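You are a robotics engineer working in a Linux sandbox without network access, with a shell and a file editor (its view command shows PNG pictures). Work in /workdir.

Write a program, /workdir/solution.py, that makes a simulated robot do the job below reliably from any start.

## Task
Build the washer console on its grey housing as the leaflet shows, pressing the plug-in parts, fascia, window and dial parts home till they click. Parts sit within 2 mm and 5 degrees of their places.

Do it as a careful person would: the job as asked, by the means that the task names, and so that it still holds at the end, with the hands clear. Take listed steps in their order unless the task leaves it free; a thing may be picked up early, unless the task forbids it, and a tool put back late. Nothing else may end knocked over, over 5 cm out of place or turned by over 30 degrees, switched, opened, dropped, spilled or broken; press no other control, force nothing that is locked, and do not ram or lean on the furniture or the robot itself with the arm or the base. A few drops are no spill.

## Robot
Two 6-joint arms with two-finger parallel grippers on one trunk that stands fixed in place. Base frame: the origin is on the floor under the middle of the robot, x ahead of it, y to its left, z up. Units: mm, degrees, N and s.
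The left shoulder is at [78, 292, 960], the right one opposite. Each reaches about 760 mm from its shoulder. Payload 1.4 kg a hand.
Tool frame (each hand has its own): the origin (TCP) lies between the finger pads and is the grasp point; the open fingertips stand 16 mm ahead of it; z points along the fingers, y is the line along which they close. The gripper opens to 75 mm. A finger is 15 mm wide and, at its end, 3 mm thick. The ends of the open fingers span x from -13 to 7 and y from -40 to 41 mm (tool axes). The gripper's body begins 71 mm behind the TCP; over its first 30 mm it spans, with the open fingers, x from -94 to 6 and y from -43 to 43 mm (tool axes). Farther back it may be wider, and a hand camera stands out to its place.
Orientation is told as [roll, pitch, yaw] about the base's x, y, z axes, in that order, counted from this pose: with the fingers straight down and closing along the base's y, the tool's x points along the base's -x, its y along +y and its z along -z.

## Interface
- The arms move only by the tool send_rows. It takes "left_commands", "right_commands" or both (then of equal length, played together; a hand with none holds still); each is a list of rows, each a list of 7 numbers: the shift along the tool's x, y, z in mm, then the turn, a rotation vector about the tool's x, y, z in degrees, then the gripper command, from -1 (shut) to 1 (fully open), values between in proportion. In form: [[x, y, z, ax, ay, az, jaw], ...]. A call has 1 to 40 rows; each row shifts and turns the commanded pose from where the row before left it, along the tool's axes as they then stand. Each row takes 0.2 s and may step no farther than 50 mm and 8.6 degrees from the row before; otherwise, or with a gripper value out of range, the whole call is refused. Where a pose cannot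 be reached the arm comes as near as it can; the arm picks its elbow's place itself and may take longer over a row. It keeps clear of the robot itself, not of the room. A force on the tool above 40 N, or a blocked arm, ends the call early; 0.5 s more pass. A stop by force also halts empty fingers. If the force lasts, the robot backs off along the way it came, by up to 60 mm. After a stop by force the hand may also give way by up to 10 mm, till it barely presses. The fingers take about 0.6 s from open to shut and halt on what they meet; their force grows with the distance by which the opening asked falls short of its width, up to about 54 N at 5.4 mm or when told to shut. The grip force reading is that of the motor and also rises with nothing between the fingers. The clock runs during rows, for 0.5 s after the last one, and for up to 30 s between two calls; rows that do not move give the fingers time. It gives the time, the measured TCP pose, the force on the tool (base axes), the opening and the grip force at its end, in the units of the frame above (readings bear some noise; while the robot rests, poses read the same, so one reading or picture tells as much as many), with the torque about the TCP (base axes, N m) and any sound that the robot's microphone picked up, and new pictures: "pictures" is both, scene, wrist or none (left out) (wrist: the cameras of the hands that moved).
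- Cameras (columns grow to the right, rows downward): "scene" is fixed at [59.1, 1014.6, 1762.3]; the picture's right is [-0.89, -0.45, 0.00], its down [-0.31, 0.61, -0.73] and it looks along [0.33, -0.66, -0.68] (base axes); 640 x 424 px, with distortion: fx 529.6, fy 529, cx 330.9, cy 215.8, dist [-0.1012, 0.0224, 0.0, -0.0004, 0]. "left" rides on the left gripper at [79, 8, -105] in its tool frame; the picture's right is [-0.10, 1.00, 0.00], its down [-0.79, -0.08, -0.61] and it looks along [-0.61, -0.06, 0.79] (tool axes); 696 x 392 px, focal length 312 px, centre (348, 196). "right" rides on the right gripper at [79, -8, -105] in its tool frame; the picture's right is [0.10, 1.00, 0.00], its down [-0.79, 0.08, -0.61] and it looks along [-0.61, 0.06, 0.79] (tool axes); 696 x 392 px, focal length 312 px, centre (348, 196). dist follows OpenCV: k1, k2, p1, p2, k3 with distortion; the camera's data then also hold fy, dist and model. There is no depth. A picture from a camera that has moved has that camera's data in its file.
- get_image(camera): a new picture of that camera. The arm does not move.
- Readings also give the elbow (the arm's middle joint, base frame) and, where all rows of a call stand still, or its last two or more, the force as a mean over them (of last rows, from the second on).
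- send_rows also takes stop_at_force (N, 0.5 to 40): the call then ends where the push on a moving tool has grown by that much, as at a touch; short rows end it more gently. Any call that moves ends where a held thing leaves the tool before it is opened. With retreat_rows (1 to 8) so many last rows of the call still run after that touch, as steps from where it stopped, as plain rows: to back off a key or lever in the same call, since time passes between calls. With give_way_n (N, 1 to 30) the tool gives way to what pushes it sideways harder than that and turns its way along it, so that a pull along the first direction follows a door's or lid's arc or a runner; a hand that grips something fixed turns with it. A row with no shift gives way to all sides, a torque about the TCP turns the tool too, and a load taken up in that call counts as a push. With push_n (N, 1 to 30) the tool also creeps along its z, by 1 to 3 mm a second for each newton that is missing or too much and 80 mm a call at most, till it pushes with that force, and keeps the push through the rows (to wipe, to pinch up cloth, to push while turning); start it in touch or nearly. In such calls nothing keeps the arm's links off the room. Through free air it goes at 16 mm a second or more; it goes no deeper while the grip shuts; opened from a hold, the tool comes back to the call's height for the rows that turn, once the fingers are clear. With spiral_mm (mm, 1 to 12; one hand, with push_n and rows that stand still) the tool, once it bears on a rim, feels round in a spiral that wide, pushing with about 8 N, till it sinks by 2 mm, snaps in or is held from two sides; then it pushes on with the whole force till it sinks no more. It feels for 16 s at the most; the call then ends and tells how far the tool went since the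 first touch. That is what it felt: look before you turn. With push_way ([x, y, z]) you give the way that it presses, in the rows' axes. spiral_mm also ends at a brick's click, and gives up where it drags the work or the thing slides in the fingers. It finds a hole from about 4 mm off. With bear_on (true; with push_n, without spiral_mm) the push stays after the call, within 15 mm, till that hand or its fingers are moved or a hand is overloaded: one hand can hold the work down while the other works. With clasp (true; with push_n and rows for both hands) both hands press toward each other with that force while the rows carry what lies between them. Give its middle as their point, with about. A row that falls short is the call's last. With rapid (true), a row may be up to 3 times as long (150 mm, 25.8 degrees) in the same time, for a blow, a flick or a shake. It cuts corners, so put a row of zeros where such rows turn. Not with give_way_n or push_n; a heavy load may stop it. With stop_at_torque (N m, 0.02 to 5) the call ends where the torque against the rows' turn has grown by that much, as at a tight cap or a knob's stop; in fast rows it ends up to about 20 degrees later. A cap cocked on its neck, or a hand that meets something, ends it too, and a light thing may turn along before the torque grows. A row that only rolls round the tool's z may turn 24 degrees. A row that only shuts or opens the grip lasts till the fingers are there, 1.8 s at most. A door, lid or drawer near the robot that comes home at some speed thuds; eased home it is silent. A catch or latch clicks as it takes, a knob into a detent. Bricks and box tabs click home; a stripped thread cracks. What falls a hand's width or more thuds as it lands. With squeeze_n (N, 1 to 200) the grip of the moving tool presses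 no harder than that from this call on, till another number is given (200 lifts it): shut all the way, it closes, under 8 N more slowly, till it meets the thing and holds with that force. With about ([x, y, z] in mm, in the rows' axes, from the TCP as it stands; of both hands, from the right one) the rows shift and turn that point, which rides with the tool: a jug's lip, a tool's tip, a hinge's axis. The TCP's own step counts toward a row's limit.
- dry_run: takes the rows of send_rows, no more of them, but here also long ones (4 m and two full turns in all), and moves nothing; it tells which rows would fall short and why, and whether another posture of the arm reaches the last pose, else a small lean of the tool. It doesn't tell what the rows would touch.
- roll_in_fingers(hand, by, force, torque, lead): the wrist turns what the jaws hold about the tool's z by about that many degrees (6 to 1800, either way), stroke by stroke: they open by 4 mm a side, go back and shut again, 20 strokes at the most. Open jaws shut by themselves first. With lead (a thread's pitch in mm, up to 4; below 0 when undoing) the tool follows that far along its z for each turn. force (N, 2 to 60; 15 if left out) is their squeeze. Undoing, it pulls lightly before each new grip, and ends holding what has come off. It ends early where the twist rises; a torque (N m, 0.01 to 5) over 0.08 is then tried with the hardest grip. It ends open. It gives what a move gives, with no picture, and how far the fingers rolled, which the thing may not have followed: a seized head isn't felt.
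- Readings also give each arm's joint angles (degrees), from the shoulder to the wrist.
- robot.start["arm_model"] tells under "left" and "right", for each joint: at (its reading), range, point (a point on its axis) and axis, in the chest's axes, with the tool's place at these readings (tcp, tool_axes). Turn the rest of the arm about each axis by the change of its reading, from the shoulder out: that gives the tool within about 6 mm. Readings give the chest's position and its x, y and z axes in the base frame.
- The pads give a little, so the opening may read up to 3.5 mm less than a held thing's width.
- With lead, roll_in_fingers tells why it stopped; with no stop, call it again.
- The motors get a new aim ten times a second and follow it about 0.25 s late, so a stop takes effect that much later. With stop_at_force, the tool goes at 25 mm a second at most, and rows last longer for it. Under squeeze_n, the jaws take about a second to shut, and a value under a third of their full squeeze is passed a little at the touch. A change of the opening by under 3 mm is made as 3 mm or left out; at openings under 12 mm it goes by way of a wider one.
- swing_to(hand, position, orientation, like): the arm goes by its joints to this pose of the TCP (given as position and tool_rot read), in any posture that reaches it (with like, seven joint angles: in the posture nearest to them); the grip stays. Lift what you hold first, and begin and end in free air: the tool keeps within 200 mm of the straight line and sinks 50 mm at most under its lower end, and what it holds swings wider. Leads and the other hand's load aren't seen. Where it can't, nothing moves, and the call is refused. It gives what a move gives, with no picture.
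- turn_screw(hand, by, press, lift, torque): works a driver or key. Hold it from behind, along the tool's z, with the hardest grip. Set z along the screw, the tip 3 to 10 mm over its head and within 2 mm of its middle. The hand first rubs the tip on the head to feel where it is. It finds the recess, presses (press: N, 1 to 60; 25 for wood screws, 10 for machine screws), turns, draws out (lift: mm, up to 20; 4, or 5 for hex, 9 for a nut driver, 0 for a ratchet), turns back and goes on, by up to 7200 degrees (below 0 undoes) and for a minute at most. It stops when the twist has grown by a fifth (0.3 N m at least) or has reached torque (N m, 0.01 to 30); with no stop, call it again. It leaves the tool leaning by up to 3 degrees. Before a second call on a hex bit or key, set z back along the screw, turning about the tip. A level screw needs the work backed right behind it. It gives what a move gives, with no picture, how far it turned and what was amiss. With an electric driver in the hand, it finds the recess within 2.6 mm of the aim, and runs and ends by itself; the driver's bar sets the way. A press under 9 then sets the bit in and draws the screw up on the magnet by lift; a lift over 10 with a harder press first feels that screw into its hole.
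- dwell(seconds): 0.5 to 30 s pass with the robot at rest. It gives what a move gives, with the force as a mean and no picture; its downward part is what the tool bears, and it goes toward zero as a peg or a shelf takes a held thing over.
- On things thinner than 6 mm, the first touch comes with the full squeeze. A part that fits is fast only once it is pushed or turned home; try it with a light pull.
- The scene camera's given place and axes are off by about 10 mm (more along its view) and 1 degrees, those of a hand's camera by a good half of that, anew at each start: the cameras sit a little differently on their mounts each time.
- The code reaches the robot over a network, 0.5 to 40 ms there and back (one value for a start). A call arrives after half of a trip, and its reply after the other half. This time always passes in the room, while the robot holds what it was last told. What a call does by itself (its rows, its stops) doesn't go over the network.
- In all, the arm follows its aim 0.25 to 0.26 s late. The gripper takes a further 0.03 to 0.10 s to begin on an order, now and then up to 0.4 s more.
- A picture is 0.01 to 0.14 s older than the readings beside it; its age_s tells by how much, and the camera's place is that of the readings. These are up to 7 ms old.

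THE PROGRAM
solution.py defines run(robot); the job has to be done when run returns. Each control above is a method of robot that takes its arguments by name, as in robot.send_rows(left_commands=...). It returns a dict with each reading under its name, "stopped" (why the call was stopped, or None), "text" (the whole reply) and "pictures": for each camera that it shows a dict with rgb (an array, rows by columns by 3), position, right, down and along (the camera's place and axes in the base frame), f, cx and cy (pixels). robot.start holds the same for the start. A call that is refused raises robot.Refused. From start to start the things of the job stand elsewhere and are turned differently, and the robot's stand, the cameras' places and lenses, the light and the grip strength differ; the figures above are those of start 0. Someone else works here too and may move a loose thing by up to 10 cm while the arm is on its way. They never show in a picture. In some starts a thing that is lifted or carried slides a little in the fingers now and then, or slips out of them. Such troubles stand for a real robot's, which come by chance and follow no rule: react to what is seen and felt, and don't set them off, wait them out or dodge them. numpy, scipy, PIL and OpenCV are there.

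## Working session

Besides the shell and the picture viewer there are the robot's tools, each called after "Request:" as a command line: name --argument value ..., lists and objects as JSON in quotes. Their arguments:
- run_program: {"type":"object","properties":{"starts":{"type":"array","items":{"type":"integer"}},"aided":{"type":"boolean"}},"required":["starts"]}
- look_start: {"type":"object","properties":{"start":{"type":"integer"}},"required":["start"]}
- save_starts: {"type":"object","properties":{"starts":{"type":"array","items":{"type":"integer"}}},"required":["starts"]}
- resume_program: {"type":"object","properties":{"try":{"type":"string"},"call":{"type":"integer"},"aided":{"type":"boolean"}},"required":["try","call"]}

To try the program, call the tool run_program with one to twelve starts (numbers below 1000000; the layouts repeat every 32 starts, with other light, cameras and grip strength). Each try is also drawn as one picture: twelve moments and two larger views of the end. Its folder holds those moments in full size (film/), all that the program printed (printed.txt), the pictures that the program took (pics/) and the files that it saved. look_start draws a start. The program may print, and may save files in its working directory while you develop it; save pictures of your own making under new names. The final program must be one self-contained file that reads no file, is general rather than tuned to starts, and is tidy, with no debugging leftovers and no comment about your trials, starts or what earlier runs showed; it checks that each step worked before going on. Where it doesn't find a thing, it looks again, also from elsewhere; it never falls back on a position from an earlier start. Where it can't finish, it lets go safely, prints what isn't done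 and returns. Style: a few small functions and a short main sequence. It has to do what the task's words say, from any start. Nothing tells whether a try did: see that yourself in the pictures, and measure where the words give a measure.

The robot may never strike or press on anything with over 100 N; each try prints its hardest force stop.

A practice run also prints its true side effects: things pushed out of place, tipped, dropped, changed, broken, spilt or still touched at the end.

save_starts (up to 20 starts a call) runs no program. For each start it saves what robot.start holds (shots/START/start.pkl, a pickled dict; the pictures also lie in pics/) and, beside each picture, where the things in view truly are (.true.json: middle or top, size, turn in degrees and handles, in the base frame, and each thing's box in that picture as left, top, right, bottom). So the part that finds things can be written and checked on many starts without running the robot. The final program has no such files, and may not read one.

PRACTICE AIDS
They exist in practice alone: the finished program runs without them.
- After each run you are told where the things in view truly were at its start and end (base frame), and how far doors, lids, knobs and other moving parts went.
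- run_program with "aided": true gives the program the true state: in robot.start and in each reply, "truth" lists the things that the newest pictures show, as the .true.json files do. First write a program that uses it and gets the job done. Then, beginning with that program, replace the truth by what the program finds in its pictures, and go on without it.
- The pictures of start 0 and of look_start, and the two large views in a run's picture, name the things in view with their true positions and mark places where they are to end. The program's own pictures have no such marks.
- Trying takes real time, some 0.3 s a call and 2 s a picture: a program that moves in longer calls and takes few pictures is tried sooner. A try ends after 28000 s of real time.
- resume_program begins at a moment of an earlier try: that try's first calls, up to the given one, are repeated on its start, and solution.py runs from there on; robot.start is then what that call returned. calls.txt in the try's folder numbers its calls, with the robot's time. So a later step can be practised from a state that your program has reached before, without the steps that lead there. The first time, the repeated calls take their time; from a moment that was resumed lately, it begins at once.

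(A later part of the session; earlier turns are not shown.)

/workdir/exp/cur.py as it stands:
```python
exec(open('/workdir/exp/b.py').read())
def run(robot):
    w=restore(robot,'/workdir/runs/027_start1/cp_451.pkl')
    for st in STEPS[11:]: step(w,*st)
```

```bash
cd /workdir; ls; ls src dev exp; wc -l src/*.py; cat solution.py
```

```text
__pycache__
dev
exp
geo.py
k1.py
k2.py
lst.py
mont.py
pics
rot.py
runs
shots
solution.py
src
start0
tri.py
v
zoom.py
dev:
armfit.py
back.py
bfit.py
bfit2.py
cal1.py
crop.py
crops.py
ffit.py
fl1.pkl
harness.py
lib.py
ob1.pkl
ob2.pkl
ortho.py
par.pkl
pm.py
poses0.pkl
poses1.pkl
pr.sh
show.py
small.py
small2.py
src0

exp:
b.py
base.py
cur.py
e1.py
e2.py
e3.py
e4.py
e5.py
h.py
kin.py

src:
a_geom.py
b_solid.py
c_parts.py
d_view.py
e_arm.py
f_plan.py
g_see.py
h_work.py
   85 src/a_geom.py
  130 src/b_solid.py
  200 src/c_parts.py
  201 src/d_view.py
  196 src/e_arm.py
  206 src/f_plan.py
   74 src/g_see.py
   48 src/h_work.py
 1140 total
exec(open('/workdir/dev/harness.py').read())
exec(open('/workdir/exp/cur.py').read())
```

```bash
cd /workdir; cat src/a_geom.py src/b_solid.py src/c_parts.py
```

```text
"""Builds the washer console as its leaflet shows.

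Every part has a small solid model. The hand cameras fit these models to the edges in their pictures,
which gives where the hand, what it holds and the work truly are. Units: mm, N and degrees.
"""
import collections
import contextlib
import functools
import itertools

import cv2
import numpy as np
from scipy import ndimage
from scipy.spatial import ConvexHull
from scipy.spatial.transform import Rotation

TABLE = 740.0
UP = np.array([0.0, 0.0, 1.0])


class Trouble(Exception):
    """A step did not work."""


# ---------------------------------------------------------------- poses (4 x 4 matrices)

def shift(x=0.0, y=0.0, z=0.0):
    T = np.eye(4)
    T[:3, 3] = x, y, z
    return T


def turn(axis, degrees):
    """A turn about the x, y or z axis (0, 1, 2)."""
    c, s = np.cos(np.radians(degrees)), np.sin(np.radians(degrees))
    i, j = (axis + 1) % 3, (axis + 2) % 3
    T = np.eye(4)
    T[i, i], T[i, j], T[j, i], T[j, j] = c, -s, s, c
    return T


def twist(v):
    """The pose given by a shift and a rotation vector."""
    T = shift(*v[:3])
    T[:3, :3] = cv2.Rodrigues(np.radians(np.asarray(v[3:], float)))[0]
    return T


def untwist(T):
    return np.r_[T[:3, 3], Rotation.from_matrix(T[:3, :3]).as_rotvec(degrees=True)]


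def raised(T, by):
    return shift(z=by) @ T


def inv(T):
    out = np.eye(4)
    out[:3, :3] = T[:3, :3].T
    out[:3, 3] = -T[:3, :3].T @ T[:3, 3]
    return out


def apply(T, points):
    return np.asarray(points, float) @ T[:3, :3].T + T[:3, 3]


def length(v):
    return np.sqrt(np.sum(np.square(v), axis=-1))


def unit(v):
    return v / np.maximum(length(v), 1e-9)[..., None]


def heading(v):
    return np.degrees(np.arctan2(v[1], v[0]))


def angle(a, b):
    return np.degrees(np.arccos(np.clip(np.dot(a, b), -1, 1)))


def wrap(degrees):
    return (degrees + 180) % 360 - 180


# ---------------------------------------------------------------- solid models

class Solid:
    """A convex solid, less its holes. `disc` (x, y, radius) makes it an upright cylinder."""

    def __init__(self, corners, planes, lines, colour, holes=(), disc=None):
        self.corners, self.planes = np.array(corners, float), np.array(planes, float)
        self.lines, self.colour, self.holes, self.disc = lines, np.array(colour, float), holes, disc
        self.middle = (self.corners.min(0) + self.corners.max(0)) / 2
        self.radius = length(self.corners - self.middle).max()
        self.rims = self._rims()

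    def _rims(self):
        """Points on the sharp edges, with the edges' directions."""
        out = [np.zeros((0, 6))] + [line_points(a, b) for a, b in self.lines]
        if self.disc:
            x, y, r = self.disc
            a = np.linspace(0, 2 * np.pi, int(8 + 2 * round(r)), endpoint=False)
            c, s, o = np.cos(a), np.sin(a), 0 * a
            out += [np.c_[x + r * c, y + r * s, o + z, -s, c, o] for z in self.corners[[0, -1], 2]]
        return np.vstack(out)

    def edges(self, eye):
        """The edge points as seen from `eye`, with those of the holes."""
        out = [self.rims] + [hole.edges(eye) for hole in self.holes]
        if self.disc:
            x, y, r = self.disc
            far = np.hypot(eye[0] - x, eye[1] - y)
            for side in (-1, 1) if far > r else ():
                a = np.arctan2(eye[1] - y, eye[0] - x) + side * np.arccos(r / far)
                out.append(line_points(*[(x + r * np.cos(a), y + r * np.sin(a), z) for z in self.corners[[0, -1], 2]]))
        return np.vstack(out)

    def span(self, eye, rays):
        """Where the rays enter and leave the solid, and its normals there."""
        rate = rays @ self.planes[:, :3].T
        rate[np.abs(rate) < 1e-9] = 1e-9
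        t = (self.planes[:, 3] - self.planes[:, :3] @ eye) / rate
        near, far = np.where(rate < 0, t, -1e9), np.where(rate > 0, t, 1e9)
        t0, t1 = near.max(1), far.min(1)
        n0, n1 = self.planes[near.argmax(1), :3], self.planes[far.argmin(1), :3]
        if self.disc:
            off, flat = eye[:2] - self.disc[:2], rays[:, :2]
            a, b = np.sum(flat * flat, 1) + 1e-12, flat @ off
            square = b * b - a * (off @ off - self.disc[2] ** 2)
            root = np.sqrt(np.maximum(square, 0))
            for t, n, sign in ((t0, n0, -1), (t1, n1, 1)):
                side = (sign * root - b) / a
                on = sign * side < sign * t
                t[on] = side[on]
                n[on] = np.c_[(off + flat[on] * side[on, None]) / self.disc[2], np.zeros(on.sum())]
            t1[square <= 0] = -1e9
        return t0, t1, n0, n1

    def hit(self, eye, rays):
        """Distance to the surface along each ray (inf for a miss), its normal, and whether it is in a hole."""
        t, leave, normal, _ = self.span(eye, rays)
        inner = np.zeros(len(rays), bool)
        for hole in self.holes:
            h0, h1, _, wall = hole.span(eye, rays)
            through = (h0 <= t + 1e-3) & (h1 > t)
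            t[through], normal[through] = h1[through], -wall[through]
            inner |= through
        return np.where((t < leave - 1e-3) & (t > 0), t, np.inf), normal, inner

    def distance(self, points):
        """About how far the points lie outside the solid."""
        d = (points @ self.planes[:, :3].T - self.planes[:, 3]).max(1)
        return np.maximum(d, length(points[:, :2] - self.disc[:2]) - self.disc[2]) if self.disc else d


def line_points(a, b):
    a, b = np.array(a, float), np.array(b, float)
    size = round(length(b - a) / 4) * 4 + 1
    count = int(max(2, size / np.clip(size / 8, 2, 6)))
    part = (np.arange(count)[:, None] + 0.5) / count
    return np.c_[a + part * (b - a), np.tile(unit(b - a), (count, 1))]


def box(x, y, long, wide, z0, z1, colour=(0, 0, 0), holes=()):
    low, high = np.array([x - long / 2, y - wide / 2, z0]), np.array([x + long / 2, y + wide / 2, z1])
    corners = [np.where(pick, high, low) for pick in itertools.product((0, 1), repeat=3)]
    lines = [(corners[i], corners[i + bit]) for bit in (1, 2, 4) for i in range(8) if not i & bit]
    return Solid(corners, np.r_[np.c_[np.eye(3), high], np.c_[-np.eye(3), -low]], lines, colour, holes)


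def disc(x, y, across, z0, z1, colour=(0, 0, 0), holes=()):
    r, around = across / 2, np.linspace(0, 2 * np.pi, 12, endpoint=False)
    corners = [(x + r * np.cos(a), y + r * np.sin(a), z) for z in (z0, z1) for a in around]
    return Solid(corners, [(0, 0, 1, z1), (0, 0, -1, -z0)], [], colour, holes, (x, y, r))


def hull(corners, lines, colour):
    planes = np.unique(ConvexHull(corners).equations.round(4), axis=0) * [1, 1, 1, -1]
    return Solid(corners, planes, [(corners[i], corners[j]) for i, j in lines], colour)


class Body:
    """Solids at a pose."""

    def __init__(self, solids, pose):
        self.solids, self.pose = solids, pose

    def corners(self):
        return apply(self.pose, np.vstack([solid.corners for solid in self.solids]))

    def distance(self, points):
        local = apply(inv(self.pose), points)
        return np.min([solid.distance(local) for solid in self.solids], axis=0)


def cast(bodies, eye, rays):
    """For each unit ray: how far it goes, the colour that it should meet, and which body (-1: the table)."""
    depth = np.where(rays[:, 2] < -1e-3, (TABLE - 1 - eye[2]) / np.minimum(rays[:, 2], -1e-3), 1e5)
    colour, which = np.tile(BLUE_TOP, (len(rays), 1)), np.full(len(rays), -1)
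    for number, body in enumerate(bodies):
        R = body.pose[:3, :3]
        local_eye, local = R.T @ (eye - body.pose[:3, 3]), rays @ R
        for solid in body.solids:
            to = solid.middle - local_eye
            near = np.flatnonzero(to @ to - (local @ to) ** 2 < solid.radius ** 2)
            if len(near):
                t, normal, inner = solid.hit(local_eye, local[near])
                first = t < depth[near]
                light = (0.58 + 0.42 * normal[first] @ R[2]).clip(0.35) * np.where(inner[first], 0.7, 1)
                near = near[first]
                depth[near], colour[near], which[near] = t[first], solid.colour * light[:, None], number
    return depth, colour, which


# ---------------------------------------------------------------- the things of the job
# Each is modelled as it stands when built in: x toward the dial, y away from the keys, z up from its foot.

BLUE_TOP = np.array([103.0, 120, 139])
BLACK, DARK, GREY, WHITE = (62, 62, 64), (85, 86, 88), (160, 164, 165), (222, 226, 230)
BRASS, PINK, GREEN, PURPLE = (190, 160, 75), (225, 175, 178), (72, 140, 92), (95, 72, 135)
KEY_COLOURS = {"red": (190, 70, 65), "blue": (70, 110, 190), "grey": (135, 138, 140), "green": (85, 170, 100)}
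KEYS = [(-63.5 + 21 * (i - 2.5), -11.5) for i in range(6)]
ROUND = 24


class Kind:
    """A kind of thing.

    turns: in how many ways it can be turned about z and look the same
    rests: the tilts, about x and then y, in which it can lie
    grips: where the pads go (x, y, z), the width there, the closing line's heading and the fingers' depth
    entry: how far above its place it first meets what takes it
    loose: how far above its place it may be let go
    """

    def __init__(self, solids, colour, turns=1, rests=((0, 0),), grips=(), entry=0, loose=0):
        self.solids, self.colour, self.turns, self.grips = solids, np.array(colour, float), turns, grips
        self.entry, self.loose = entry, loose
        corners = np.vstack([solid.corners for solid in solids])
        self.middle = (corners.min(0) + corners.max(0)) / 2
        self.radius, self.height = length(corners - self.middle).max(), corners[:, 2].max()
        tilts = [turn(1, y) @ turn(0, x) @ shift(*-self.middle) for x, y in rests]
        self.rests = [shift(z=-apply(tilt, corners)[:, 2].min()) @ tilt for tilt in tilts]


def socket(x, y, outside, inside, top):
    shape = box if len(outside) == 2 else disc
    return shape(x, y, *outside, 1.6, top, BLACK, [shape(x, y, *inside, 1.6, top)])


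def tube(outside, inside, z0, z1, colour):
    return disc(0, 0, outside, z0, z1, colour, [disc(0, 0, inside, z0, z1)])


def board_solids():
    return ([box(0, 0, 281, 47, 0, 1.6, GREEN, [disc(79, 16, 5.4, 0, 1.6)])]
            + [disc(x, y, 8.7, 1.6, 3.4, DARK) for x, y in KEYS]
            + [disc(x, -11.5, 4.2, 1.6, 16.2, (200, 198, 185)) for x in (-131.5, 4.5)]
            + [socket(x, 12.2, (17, 11.7), (12, 6.5), 6.8) for x in (-118, -84)]
            + [socket(-52, 12.2, (18, 10), (13.2, 4.3), 6.8), socket(-25, 12.2, (13,), (6.9,), 6.8),
               socket(46, 6, (31, 10), (27.5, 4.3), 13.6), socket(110, 0, (24.7,), (11.8,), 6.6),
               box(5, 12.4, 21.5, 18, 1.6, 21, (70, 100, 160)), box(5, 12.4, 13.6, 18.3, 1.6, 21.2, (215, 180, 85))])


def housing_solids():
    return ([box(0, 0, 294, 60, 0, 3.3, GREY), box(0, 0, 288.3, 54.3, 3.3, 11, GREY, [box(0, 0, 282, 48, 3.3, 11)]),
             disc(79, 16, 4.7, 3.3, 16, (200, 75, 65))]
            + [box(x, 0, 4.1, 48, 3.3, 8, GREY) for x in (-135, -85, -35, 20, 60, 110, 135)])


def fascia_solids():
    holes = [disc(x, y, 15.1, 29, 32.2) for x, y in KEYS]
    holes += [disc(110, 0, 31.4, 29, 32.2), box(46, 0, 51.6, 27.7, 29, 32.2), box(0, 0, 289, 55, 0, 29.01)]
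    return [box(0, 0, 294.3, 60.2, 0, 32.2, WHITE, holes)]


def frame_solids():
    holes = [disc(x + 63.5, 0, 14.4, 0, 11.5) for x, _ in KEYS] + [disc(x, 0, 5, 0, 11.5) for x in (-68, 68)]
    return [box(0, 0, 147.2, 22.3, 0, 11.5, (205, 200, 170), holes)]


def display_solids():
    loops = [(x, y) for x in (-11.3, 1.8, 13.2) for y in (-3.7, 3.7)]
    return ([box(0, 0, 50, 23.6, 6, 15.6, BLACK), box(0, 6, 26, 3.6, 0, 6, BRASS),
             disc(-20.5, 6, 5, 15.6, 15.7, (210, 70, 60))]
            + [box(x, y, 8.6, 9.4, 15.6, 15.7, (170, 178, 172), [box(x, y, 4.8, 5.6, 15.65, 15.7)]) for x, y in loops])


def plug_in(long, wide, plug, colour):
    solids = [box(0, 0, long, wide, 5.5, 19.6, colour), box(0, 0, *plug, 0, 5.5, BRASS)]
    grips = [(0, 0, 14.5, long, 0, 4), (0, 0, 13, long, 0, 2), (0, 0, 15.5, wide, 90, 4)]
    return Kind(solids, colour, 2, ((0, 0), (90, 0), (0, 90), (180, 0)), grips, entry=5.3)


def key(colour):
    solids = [disc(0, 0, 13.8, 0, 27.8, colour), disc(0, 0, 8, 27.8, 29, colour)]
    return Kind(solids, colour, ROUND, ((0, 0), (90, 0)), [(0, 0, 24, 14, 0, 4), (0, 0, 22, 14, 0, 2)], 10, 3)


def wedge(wide, deep, high, colour):
    corners = [(x, y, z) for x in (-wide / 2, wide / 2) for y, z in ((0, 0), (deep / 2, high), (deep, 0))]
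    return hull(corners, [(0, 3), (0, 1), (3, 4), (1, 4)], colour)


KINDS = {
    "housing": Kind(housing_solids(), GREY),
    "board": Kind(board_solids(), GREEN, grips=[(5, 12.4, 15, 21.5, 0, 7), (5, 12.4, 15, 18, 90, 7)], entry=11),
    "key frame": Kind(frame_solids(), (205, 200, 170), 2, ((0, 0), (90, 0)), [(0, 0, 8, 22, 90, 4)], 15),
    "relay": plug_in(19, 14.4, (11, 5.5), (215, 110, 55)),
    "capacitor": plug_in(18, 10.4, (12, 3.6), (205, 180, 65)),
    "buzzer": Kind([disc(0, 0, 13.8, 5.5, 15.3, DARK), disc(0, 0, 6.6, 0, 5.5, BRASS)], DARK, ROUND,
                   ((0, 0), (90, 0), (180, 0)), [(0, 0, 11.5, 14, 0, 4), (0, 0, 11.5, 14, 0, 2)], 5.3),
    "display": Kind(display_solids(), BLACK, 1, ((22, 0), (-55, 0), (90, 0), (-90, 0), (180, 0)),
                    [(0, 0, 12, 50, 0, 4), (0, 0, 12, 50, 0, 2), (0, 0, 12, 24, 90, 4), (0, 0, 12, 24, 90, 2)], 6),
    "rotor": Kind([disc(0, 0, across, z0, z1, PURPLE) for across, z0, z1 in
                   ((25, 5.5, 16.8), (11, 0, 5.5), (14, 16.8, 33.5), (9, 33.5, 43))], PURPLE, ROUND,
                  ((0, 0), (38, 0), (108, 0)), [(0, 0, 27, 14, 0, 5), (0, 0, 27, 14, 0, 2), (0, 0, 12, 25, 0, 4)], 5.3),
    "light ring": Kind([tube(41, 25.6, 0, 21.6, (70, 170, 160))], (70, 170, 160), ROUND, ((0, 0), (90, 0)),
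                       [(0, 0, 16, 41, 0, 6)], 17),
    "fascia": Kind(fascia_solids(), WHITE, grips=[(0, 0, 21, 60, 90, 9)], entry=8.5),
    "window": Kind([box(0, 0, 58, 34, 3, 6.5, (150, 120, 125)), box(0, 0, 51, 26.6, 0, 3, BLACK)], DARK, 2,
                   grips=[(0, 0, 5.5, 34, 90, 1), (0, 0, 5.5, 58, 0, 1)], entry=3, loose=1),
    "bezel": Kind([tube(44, 24.5, 5.3, 9.4, (185, 185, 182)), tube(30, 24.5, 0, 5.3, DARK)], (185, 185, 182), ROUND,
                  grips=[(0, 0, 7.5, 45, 0, 2)], entry=5, loose=2),
    "knob": Kind([disc(0, 0, 33.6, 0, 18, (200, 203, 203), [disc(0, 0, 22, 14, 18)])], (200, 203, 203), ROUND,
                 ((0, 0), (90, 0), (180, 0)), [(0, 0, 12, 34, 0, 5)], 10),
    "cap": Kind([disc(0, 0, 29, 3.8, 7.8, (60, 85, 160)), disc(0, 0, 21, 0, 3.8, (60, 85, 160))], (60, 85, 160), ROUND,
                grips=[(0, 0, 6, 29, 0, 2)], entry=4, loose=2),
    **{name + " key": key(colour) for name, colour in KEY_COLOURS.items()},
    "plug tray": Kind([box(0, 0, 150, 104, 0, 12.2, PINK, [
        box(-50, -30, 12.2, 7.1, 4, 12.2), box(0, -30, 12.2, 7.1, 4, 12.2), box(50, -30, 13.3, 5.1, 4, 12.2),
        box(-30, 31, 27.5, 5.5, 4, 12.2), disc(50, 25, 8, 4, 12.2)])], PINK),
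    "dial tray": Kind([box(0, 0, 156, 116, 0, 12.2, PINK, [
        disc(-40, 30, 32.8, 4, 12.2), disc(-40, -33, 13.1, 4, 12.2), disc(40, -33, 22.8, 4, 12.2)])], PINK),
    "leaflet": Kind([wedge(460, 240, 330, WHITE)], WHITE),
    "bin": Kind([box(0, 0, 160, 240, 0, 140, BLACK)], BLACK),
}

# The leaflet's steps: the part, what takes it, its place there, and where it is pressed till it clicks.
STEPS = [
    ("board", "housing", (0, 0, 8), []),
    ("key frame", "board", (-63.5, -11.5, 1.6), []),
    ("relay", "board", (-118, 12.2, 1.5), [(0, 0)]),
    ("relay", "board", (-84, 12.2, 1.5), [(0, 0)]),
    ("capacitor", "board", (-52, 12.2, 1.5), [(0, 0)]),
    ("buzzer", "board", (-25, 12.2, 1.5), [(0, 0)]),
    ("display", "board", (46, 0, 8.6), [(0, 6)]),
    ("rotor", "board", (110, 0, 1.5), [(0, 0)]),
    ("light ring", "board", (110, 0, 1.6), []),
    *[(colour + " key", "key frame", (x + 63.5, 0, 2), [])
      for colour, (x, _) in zip(("red", "blue", "grey", "grey", "grey", "green"), KEYS)],
    ("fascia", "housing", (0, 0, 3.3), [(0, 0)]),
    ("window", "fascia", (46, 0, 29.2), [(0, 0)]),
    ("bezel", "fascia", (110, 0, 27), [(0, 17)]),
    ("knob", "rotor", (0, 0, 33.5), [(0, 0)]),
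    ("cap", "knob", (0, 0, 14), [(0, 0)]),
]


class Thing(Body):
    """A thing on the table or in a hand. `host` is what it has been built onto."""

    def __init__(self, name, pose):
        self.name, self.kind, self.host = name, KINDS[name], None
        super().__init__(self.kind.solids, pose)

    def middle(self):
        return apply(self.pose, self.kind.middle)


# ---------------------------------------------------------------- the gripper, in the tool's frame

FINGER = np.array([(16, -4, 2.9), (-10.7, -26, 7.6), (-53, -54, 25)])  # along it: z, rear edge's x, thickness
PALM = [box(-43.5, 0, 101, 90, -110, -53, BLACK), box(-44, 0, 70, 70, -200, -110, BLACK),
        box(83, 0, 24, 44, -134, -108, BLACK), box(40, 0, 70, 36, -150, -120, BLACK)]


def finger_solids(width):
    solids = []
    for side, piece in itertools.product((-1, 1), (0, 1)):
        corners = [(x, side * (width / 2 + y), z) for z, rear, thick in FINGER[piece:piece + 2]
                   for x, y in ((6, 0), (6, thick), (rear, thick / 2), (rear, 0))]
        solids.append(hull(corners, [(1, 5), (3, 7), (0, 4)] + [(0, 1), (0, 3)] * (piece == 0), (45, 45, 46)))
    return solids


def finger_points(width, levels, spacing):
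    points = []
    for z in levels:
        rear, thick = (np.interp(-z, -FINGER[:, 0], FINGER[:, i]) for i in (1, 2))
        points += [(x, side * (width / 2 + y), z) for side in (-1, 1)
                   for x in np.linspace(rear, 6, int((6 - rear) / spacing) + 2)
                   for y in np.linspace(0, thick, int(thick / spacing / 1.5) + 2)]
    return np.array(points)


def skin(solids, spacing):
    """Points on the boxes around the solids."""
    points = []
    for solid in solids:
        low, high = solid.corners.min(0), solid.corners.max(0)
        lines = [np.linspace(a, b, int((b - a) / spacing) + 2) for a, b in zip(low, high)]
        grid = np.stack(np.meshgrid(*lines), -1).reshape(-1, 3)
        points.append(grid[((grid == low) | (grid == high)).any(1)])
    return np.vstack(points)


@functools.cache
def hand_points(width):
    """Close points on the fingers' ends, and sparse ones on the rest of the hand."""
    return (finger_points(width, np.arange(16, -15, -3), 3),
            np.vstack([finger_points(width, np.linspace(-20, -53, 4), 12), skin(PALM[::2], 16), skin(PALM[1::2], 25)]))
```

```bash
cd /workdir; cat src/d_view.py src/e_arm.py
```

```text
# ---------------------------------------------------------------- pictures and edge fitting

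OPPONENT = np.array([[1 / 3, 1 / 3, 1 / 3], [1.2, -1.2, 0], [-0.7, -0.7, 1.4]], np.float32)


class View:
    """A picture, with its colours scaled so that the table has its usual blue, and the camera's pose."""

    def __init__(self, picture, pose=None):
        self.focal = np.array([picture["f"], picture.get("fy", picture["f"])])
        self.centre = np.array([picture["cx"], picture["cy"]])
        self.pose = told_pose(picture) if pose is None else pose
        rgb = np.asarray(picture["rgb"], np.float32)
        if "dist" in picture:
            K = np.array([[self.focal[0], 0, self.centre[0]], [0, self.focal[1], self.centre[1]], [0, 0, 1]])
            rgb = cv2.undistort(rgb, K, np.array(picture["dist"], float))
        self.rgb = cv2.GaussianBlur(rgb * (BLUE_TOP / table_colour(rgb)).astype(np.float32), (0, 0), 0.6)
        self.tones = self.rgb @ OPPONENT.T
        self.size = np.array(rgb.shape[1::-1])
        self.riders = []

    def project(self, points):
        local = apply(inv(self.pose), points)
        return local[..., :2] / np.maximum(local[..., 2:], 1) * self.focal + self.centre

    def rays(self, pixels):
        flat = (np.asarray(pixels, float) - self.centre) / self.focal
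        return unit(np.c_[flat, np.ones(len(flat))]) @ self.pose[:3, :3].T

    def on_level(self, pixels, z):
        rays = self.rays(pixels)
        return self.pose[:3, 3] + rays * ((z - self.pose[2, 3]) / np.minimum(rays[:, 2:], -1e-3))

    def shows(self, pixels, margin=3):
        return np.all((pixels >= margin) & (pixels <= self.size - 1 - margin), axis=-1)

    def carried(self):
        """The fingers and what they hold, which ride with the camera."""
        return [Body(rider.solids, self.pose @ rider.pose) for rider in self.riders]


def told_pose(picture):
    T = shift(*picture["position"])
    T[:3, :3] = Rotation.from_matrix(np.c_[picture["right"], picture["down"], picture["along"]]).as_matrix()
    return T


def table_colour(rgb):
    """The colour of the well lit parts of the blue table top."""
    small = cv2.resize(rgb, None, fx=0.2, fy=0.2, interpolation=cv2.INTER_AREA).reshape(-1, 3) + 1
    hue = np.log(small[:, [0, 2]] / small[:, 1:2])
    usual = np.log(BLUE_TOP[[0, 2]] / BLUE_TOP[1])
    near = np.ones(len(small), bool)
    for width in (0.19, 0.13, 0.09, 0.07):
        close = (length(hue - usual) < width) & (hue[:, 1] - hue[:, 0] > 0.17) & (small[:, 1] > 50)
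        if close.sum() > 30:
            near, usual = close, np.median(hue[close], axis=0)
    return np.exp([usual[0], 0, usual[1]]) * np.percentile(small[near, 1], 60)


def sample(image, pixels):
    pixels = pixels.astype(np.float32)
    return cv2.remap(image, pixels[..., 0], pixels[..., 1], cv2.INTER_LINEAR, borderMode=cv2.BORDER_REPLICATE)


class Outline:
    """The edges of a body that a view should show, and the step in colour expected across each."""

    def __init__(self, view, body, others=(), riders=True):
        self.view, self.body = view, body
        eye = view.pose[:3, 3]
        edges = np.vstack([solid.edges(apply(inv(body.pose), eye)) for solid in body.solids])
        self.local, self.along = edges[:, :3], edges[:, 3:]
        ahead = (apply(body.pose, self.local) - eye) @ view.pose[:3, 2] > 30
        self.keep(ahead & view.shows(self.pixels()[0], 5))
        pixels, normal = self.pixels()
        bodies = [body, *others] + (view.carried() if riders else [])
        rays = view.rays(np.vstack([pixels + k * normal for k in (-0.7, 0.7, -3.5, 3.5)]))
        depth, colour, which = (a.reshape(4, len(pixels), *a.shape[1:]) for a in cast(bodies, eye, rays))
        gap = depth - length(apply(body.pose, self.local) - eye)
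        own = (which[:2] == 0) & (np.abs(gap[:2]) < 6)
        covered = ((which > 0) & (gap < -6)).any(0) | (gap[:2] < -6).all(0) | (gap[:2] < -12).any(0)
        self.step = (colour[1] - colour[0]) @ OPPONENT.T
        self.keep(own.any(0) & ~covered & (length(self.step) > 12))

    def keep(self, which):
        for name in ("local", "along", "step"):
            if hasattr(self, name):
                setattr(self, name, getattr(self, name)[which])

    def pixels(self):
        """Where the edges lie in the picture, and their normals there."""
        at = self.view.project(apply(self.body.pose, self.local))
        way = unit(self.view.project(apply(self.body.pose, self.local + 0.1 * self.along)) - at)
        return at, way[:, ::-1] * [1, -1]

    def profiles(self, reach):
        """Offsets along the normals; at each, the colour gradient as expected, and how like the edge it is."""
        at, normal = self.pixels()
        offsets = np.arange(-2 * reach - 2, 2 * reach + 3) / 2
        line = at[:, None] + offsets[:, None] * normal[:, None]
        side = (normal[:, ::-1] * [1, -1])[:, None]
        tones = sum(sample(self.view.tones, line + k * side) for k in (-1, 0, 1)) / 3
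        change = tones[:, 4:] - tones[:, :-4]
        rise = np.einsum("nsc,nc->ns", change, unit(self.step))
        like = np.clip(rise / (length(change) + 2), 0, 1) * np.tanh(rise.clip(0) / (0.2 * length(self.step)[:, None] + 4))
        return offsets[2:-2], rise, like

    def measure(self, reach):
        """Finds each edge within `reach` pixels; keeps its line in the picture and a weight."""
        at, self.normal = self.pixels()
        self.weight, self.level = np.zeros(len(at)), np.zeros(len(at))
        if len(at):
            offsets, rise, like = self.profiles(reach + 1)
            peak = (rise[:, 1:-1] >= rise[:, :-2]) & (rise[:, 1:-1] > rise[:, 2:])
            strong = np.sqrt(rise.clip(0) / np.maximum(rise.max(1, keepdims=True), 1))
            merit = (like * strong * np.exp(-0.5 * (offsets / (reach + 1)) ** 2))[:, 1:-1] * peak
            rows, best = np.arange(len(at)), merit.argmax(1) + 1
            a, b, c = (rise[rows, best + k] for k in (-1, 0, 1))
            found = offsets[best] + 0.25 * np.clip((a - c) / np.minimum(a - 2 * b + c, -1e-6), -1, 1)
            self.level = np.sum(at * self.normal, 1) + found
            self.weight = like[rows, best] ** 2 * (merit.max(1) > 0.1)

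    def misses(self):
        """How far, in pixels, each edge lies from where it was found, and the gradient of that in space."""
        points = apply(self.body.pose, self.local)
        local = apply(inv(self.view.pose), points)
        scaled = self.normal * self.view.focal / local[:, 2:]
        gradient = np.c_[scaled, -np.sum(scaled * local[:, :2], 1) / local[:, 2]] @ self.view.pose[:3, :3].T
        return np.sum(self.view.project(points) * self.normal, 1) - self.level, points, gradient

    def support(self):
        """The share of the expected edges that the picture shows at their places."""
        if not len(self.local):
            return 0.0
        self.measure(2)
        return float(np.mean(np.sqrt(self.weight) * np.exp(-0.5 * (self.misses()[0] / 0.9) ** 2)))


class Free:
    """Lets views or bodies move together in a fit, by about `sigma` along and about the axes of `frame`."""

    def __init__(self, owners, sigma, frame):
        self.owners, self.sigma, self.frame = owners, np.maximum(sigma, 1e-3), twist(untwist(frame))
        self.value = np.zeros(6)

    def nudge(self, step):
        self.value = self.value + step
        move = self.frame @ twist(step) @ inv(self.frame)
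        for owner in self.owners:
            owner.pose = move @ owner.pose

    def motions(self):
        """How each owner shifts and turns about the base's axes for a unit step of each value."""
        R, M = self.frame[:3, :3], np.zeros((6, 6))
        M[:3, :3], M[3:, 3:], M[:3, 3:] = R, R, np.radians(np.cross(self.frame[:3, 3], R.T).T)
        return {owner: M for owner in self.owners}


def fit(outlines, frees, reaches=(6, 4, 3, 2, 2), noise=0.7):
    """Moves what is free till the outlines lie on the edges of their pictures. Gives the covariance."""
    prior = np.concatenate([free.sigma for free in frees]) ** -2.0
    ends = np.cumsum([0] + [len(free.sigma) for free in frees])
    for reach in reaches:
        motion = collections.defaultdict(lambda: np.zeros((6, len(prior))))
        for free, first, last in zip(frees, ends, ends[1:]):
            for owner, M in free.motions().items():
                motion[owner][:, first:last] = M
        for outline in outlines:
            outline.measure(reach)
        for scale in (reach, reach / 2, reach / 4):
            H, g = np.diag(prior), prior * np.concatenate([free.value for free in frees])
            for outline in outlines:
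                miss, points, gradient = outline.misses()
                J, M = np.c_[gradient, np.radians(np.cross(points, gradient))], motion[outline.body] - motion[outline.view]
                weight = outline.weight / (1 + (miss / scale) ** 2) ** 2 / (noise * max(1, scale)) ** 2
                H += M.T @ (J.T @ (J * weight[:, None])) @ M
                g += M.T @ (J.T @ (weight * miss))
            for free, step in zip(frees, np.split(np.linalg.solve(H, -g), ends[1:-1])):
                free.nudge(step)
    return np.linalg.inv(H)


def best_shift(outlines, reach, stride=1):
    """The shift in pixels at which the outlines of one view meet the most edges, and the share that they meet."""
    at, normal = (np.vstack(a) for a in zip(*[outline.pixels() for outline in outlines]))
    step = np.vstack([outline.step for outline in outlines])
    if len(at) < 5:
        return np.zeros(2), 0.0
    few = slice(None, None, 1 + len(at) // 300)
    at, normal, step, tones = at[few], normal[few], step[few], outlines[0].view.tones
    span = np.arange(-reach, reach + 1, stride)
    shifts = np.stack(np.meshgrid(span, span), -1).reshape(-1, 2)
    grid, across = at[:, None] + shifts, (0.8 + 0.4 * stride) * normal[:, None]
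    change = sample(tones, grid + across) - sample(tones, grid - across)
    rise = np.einsum("nsc,nc->ns", change, unit(step).astype(np.float32)).clip(0)
    score = np.mean(rise / (length(change) + 2) * np.tanh(rise / (0.3 * length(step)[:, None] + 4)), axis=0)
    best = np.argmax(score * (1 - 0.1 * (length(shifts) / reach) ** 2))
    return shifts[best].astype(float), float(score[best])


# ---------------------------------------------------------------- the arms

LOW, HIGH = np.array([-148, -88, 2, -88, 2, -118]), np.array([173, 118, 175, 88, 178, 118])
DOWN = np.diag([-1.0, 1, -1, 1])
WRIST_TO_TCP = np.array([44, 0, 166.3])
PLAY = 0.15
STIFFNESS = np.array([80, 80, 80, 10, 10, 10])  # N m per radian
SHAKE = np.array([0.6, 1, -1, 1.2, 1.2, 1.2])


def links(sign, q):
    """The frames of shoulder, elbow, wrist, hand and tool. `sign` is 1 for the left arm, -1 for the right."""
    shoulder = shift(60, 300 * sign, 960) @ turn(2, -sign * q[0]) @ shift(20) @ turn(1, q[1])
    elbow = shoulder @ shift(z=264) @ turn(1, q[2] - 90)
    wrist = elbow @ shift(245, 0, 60) @ turn(1, q[3] - 90)
    hand = wrist @ shift(z=-74) @ turn(0, sign * (q[4] - 90)) @ turn(2, sign * q[5])
    return np.array([shoulder, elbow, wrist, hand, hand @ DOWN @ shift(*WRIST_TO_TCP)])


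def joints(sign, poses):
    """The joint angles for tool poses; nan where they are too far."""
    R = poses[..., :3, :3]
    x, y, z = np.moveaxis(poses[..., :3, 3] - R @ WRIST_TO_TCP - [60, 300 * sign, 960], -1, 0)
    way = np.arctan2(y, x)
    c, s, M = np.cos(way)[..., None], np.sin(way)[..., None], R * [-1, 1, -1]
    ahead, across = c * M[..., 0, :] + s * M[..., 1, :], c * M[..., 1, :] - s * M[..., 0, :]
    pitch = np.arctan2(ahead[..., 2], M[..., 2, 2])
    out, up = np.hypot(x, y) - 20 + 74 * np.sin(pitch), z + 74 * np.cos(pitch)
    far, forearm = np.hypot(out, up), np.hypot(245, 60)
    with np.errstate(invalid="ignore"):
        inner = np.arccos((264 ** 2 + forearm ** 2 - far ** 2) / (2 * 264 * forearm))
        shoulder = np.arctan2(out, up) - np.arccos((264 ** 2 + far ** 2 - forearm ** 2) / (2 * 264 * far))
    elbow = np.pi - inner + np.arctan2(60, 245)
    return np.degrees(np.stack([-sign * way, shoulder, elbow, pitch - shoulder - elbow + np.pi,
                                np.pi / 2 - sign * np.arcsin(across[..., 2].clip(-1, 1)),
                                sign * np.arctan2(across[..., 0], across[..., 1])], -1))


def between(a, b, step, degrees):
    """Poses on the straight way from a to b, no farther apart than `step` and `degrees`."""
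    way = untwist(inv(a) @ b)
    count = int(np.ceil(max(length(way[:3]) / step, length(way[3:]) / degrees, 1e-9)))
    return [a @ twist(way * (i + 1) / count) for i in range(count)]


class Arm:
    """One arm. Its methods take and give true poses: `flaws` turns them into the poses that the robot reads.

    The flaws are the six joints' offsets, the sag of three joints per metre of lever, and the camera's place.
    `drift` is what the pictures add to them near the place where the hand works.
    """

    def __init__(self, robot, side):
        self.robot, self.side, self.sign = robot, side, 1 if side == "left" else -1
        self.flaws, self.play, self.q = np.r_[np.zeros(6), 1, 2, 1, np.zeros(6)], 0.0, None
        self.held, self.in_hand, self.clicks, self.drift = None, None, 0, np.eye(4)
        self.read(robot.start)
        self.aim, self.jaw = self.told, 1.0

    def read(self, reply):
        self.reply, self.width = reply, reply[self.side + "_grip_width"]
        self.force = np.array(reply[self.side + "_contact_force"])
        self.told = shift(*reply[self.side + "_position"])
        self.told[:3, :3] = Rotation.from_euler("xyz", reply[self.side + "_tool_rot"], degrees=True).as_matrix()
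        self.told = self.told @ DOWN
        before, self.q = self.q, joints(self.sign, self.told)
        if before is not None:
            self.play = np.clip(self.play + before[0] - self.q[0], -PLAY, PLAY)
        if self.held:
            self.held.pose = self.tool() @ self.in_hand

    def bend(self, q):
        """By how much the true joint angles differ from their readings."""
        frames = links(self.sign, q)[:, :3, 3]
        outward = turn(2, -self.sign * q[0])[:3, 0]
        lever = ((frames[3] + frames[4]) / 2 - frames[:3]) @ outward / 1000
        return self.flaws[:6] + np.r_[0, self.flaws[6:9] * lever, 0, 0]

    def mount(self):
        """The camera's pose in the tool's frame."""
        right, down = np.array([-0.0975 * self.sign, 0.9952, 0.001]), np.array([-0.7872, -0.077 * self.sign, -0.6118])
        T = np.eye(4)
        T[:3, :3] = Rotation.from_matrix(np.c_[right, down, np.cross(right, down)]).as_matrix()
        return shift(79, 8 * self.sign, -105) @ twist(self.flaws[9:]) @ T

    def tool_at(self, q, play):
        return links(self.sign, q + self.bend(q) + [play, 0, 0, 0, 0, 0])[-1]

    def tool(self):
        return self.drift @ self.tool_at(self.q, self.play)

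    def as_told(self, pose):
        q = joints(self.sign, inv(self.drift) @ pose)
        if np.isnan(q).any():
            raise Trouble("a pose is out of reach")
        return links(self.sign, q - self.bend(q - self.bend(q)))[-1]

    def rows(self, aims, step=40, degrees=8):
        out, last = [], self.aim
        for aim in aims:
            for pose in between(last, aim, step, degrees):
                out.append([*map(float, untwist(inv(last) @ pose)), self.jaw])
                last = pose
        return out

    def send(self, aims, step=40, degrees=8, **options):
        """Moves through poses as the robot reads them."""
        rows = self.rows(aims, step, degrees)
        for first in range(0, len(rows), 40):
            self.read(self.robot.send_rows(**{self.side + "_commands": rows[first:first + 40]}, **options))
            self.clicks += any(sound in str(self.reply.get("heard")) for sound in ("click", "snap"))
            if self.reply["stopped"] or "out of reach" in self.reply["text"]:
                self.aim = self.told
                raise Trouble(self.reply["stopped"] or "a pose is out of reach")
        self.aim = aims[-1]

    def can_follow(self, poses):
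        aims = [self.aim] + [self.as_told(pose) for pose in poses[(len(poses) - 1) % (len(poses) // 40 + 1)::len(poses) // 40 + 1]]
        rows = [[*map(float, untwist(inv(a) @ b)), self.jaw] for a, b in itertools.pairwise(aims)]
        return "short" not in self.robot.dry_run(**{self.side + "_commands": rows})["text"]

    def move(self, poses, step=40, **options):
        self.send([self.as_told(pose) for pose in poses], step, **options)

    def grip(self, width, **options):
        self.jaw = float(np.clip(width / 37.5 - 1, -1, 1))
        self.send([self.aim] * 2, **options)

    def shake(self, poses, sizes):
        """Moves through the poses with a small shake, which frees the joints from their friction."""
        angles = joints(self.sign, np.array([self.as_told(pose) for pose in poses]))
        shaken = [links(self.sign, q + SHAKE * size * (-1) ** i)[-1] for i, (q, size) in enumerate(zip(angles, sizes))]
        self.send(shaken, step=30)
        self.play = 0.0
        self.read(self.reply)

    def ease(self, pose, size=0.8, last=0.1):
        """Goes straight to a pose near by, with a fading shake."""
        way = between(self.tool(), pose, 2, 1) + [pose] * 6
        self.shake(way, [*np.linspace(size, last, len(way) - 1), 0])

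    def settle(self, pose, within=0.8, size=0.9, tries=3):
        """Comes to rest at a pose in free air, and learns how far from its aim the arm rests there."""
        for _ in range(tries):
            self.ease(pose, size)
            self.aim = self.aim @ twist(0.7 * untwist(inv(self.aim) @ self.told))
            if length((self.tool() - pose)[:3, 3] * [1, 1, 0.6]) < within:
                break

    def pressing(self, pose, point, force):
        """What to ask for, so that the soft arm at `pose` presses down on `point` with `force`.

        Where a plumb push would bend the arm too far, the push slants a little away from the shoulder.
        """
        q, local = joints(self.sign, self.as_told(pose)), apply(inv(pose), point)
        at = np.array([apply(links(self.sign, q + d)[-1], local) for d in np.eye(7, 6) * 0.1])
        lever, outward = (at[:6] - at[6]) / np.radians(100), turn(2, -self.sign * q[0])[:3, 0]
        for slant in np.linspace(0, 0.3, 7):
            aim = links(self.sign, q + np.degrees(force * lever @ (slant * outward - UP) / STIFFNESS))[-1]
            if length((aim - pose)[:3, 3]) < 95:
                break
        return aim

    def press(self, pose, point, forces=(8, 14, 19, 24, 28, 31)):
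        """Presses harder and harder till something clicks, and lets up. Gives whether it clicked."""
        clicks = self.clicks
        with contextlib.suppress(Trouble):
            for force in forces:
                if self.clicks == clicks:
                    self.send([self.pressing(pose, point, force)], step=7)
            self.move([pose], step=20)
        return self.clicks > clicks

    def look(self):
        view = View(self.robot.get_image(camera=self.side)["pictures"][self.side], self.tool() @ self.mount())
        view.riders = [Body(finger_solids(self.width) + PALM[:1], inv(self.mount()))]
        return view

    def hand(self):
        return Body(finger_solids(self.width) + PALM, self.tool())

    def balls(self, pose):
        """Centres and radii of balls that cover the arm and its load, with the tool at `pose`."""
        shoulder, elbow, wrist, hand, _ = links(self.sign, joints(self.sign, pose))[:, :3, 3]
        centres = np.vstack([np.linspace(shoulder, elbow, 4), np.linspace(elbow, wrist, 6), [hand],
                             apply(pose, [(-44, 0, -85), (-20, 0, -30), (0, 0, 5), (83, 0, -120), (30, 0, -135)])])
        radii = [55] * 4 + [50] * 6 + [50, 75, 35 + self.width / 3, 14 + self.width / 2, 30, 35]
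        load = apply(pose @ self.in_hand, skin(self.held.solids[:1], 60)) if self.held else np.zeros((0, 3))
        return np.vstack([centres, load]), np.r_[radii, np.full(len(load), 25)]

    def gap(self, pose, other):
        """How far the arm, with its tool at `pose`, stays from the other one."""
        (mine, r), (theirs, s) = self.balls(pose), other.balls(other.tool())
        return np.min(length(mine[:, None] - theirs) - r[:, None] - s)
```

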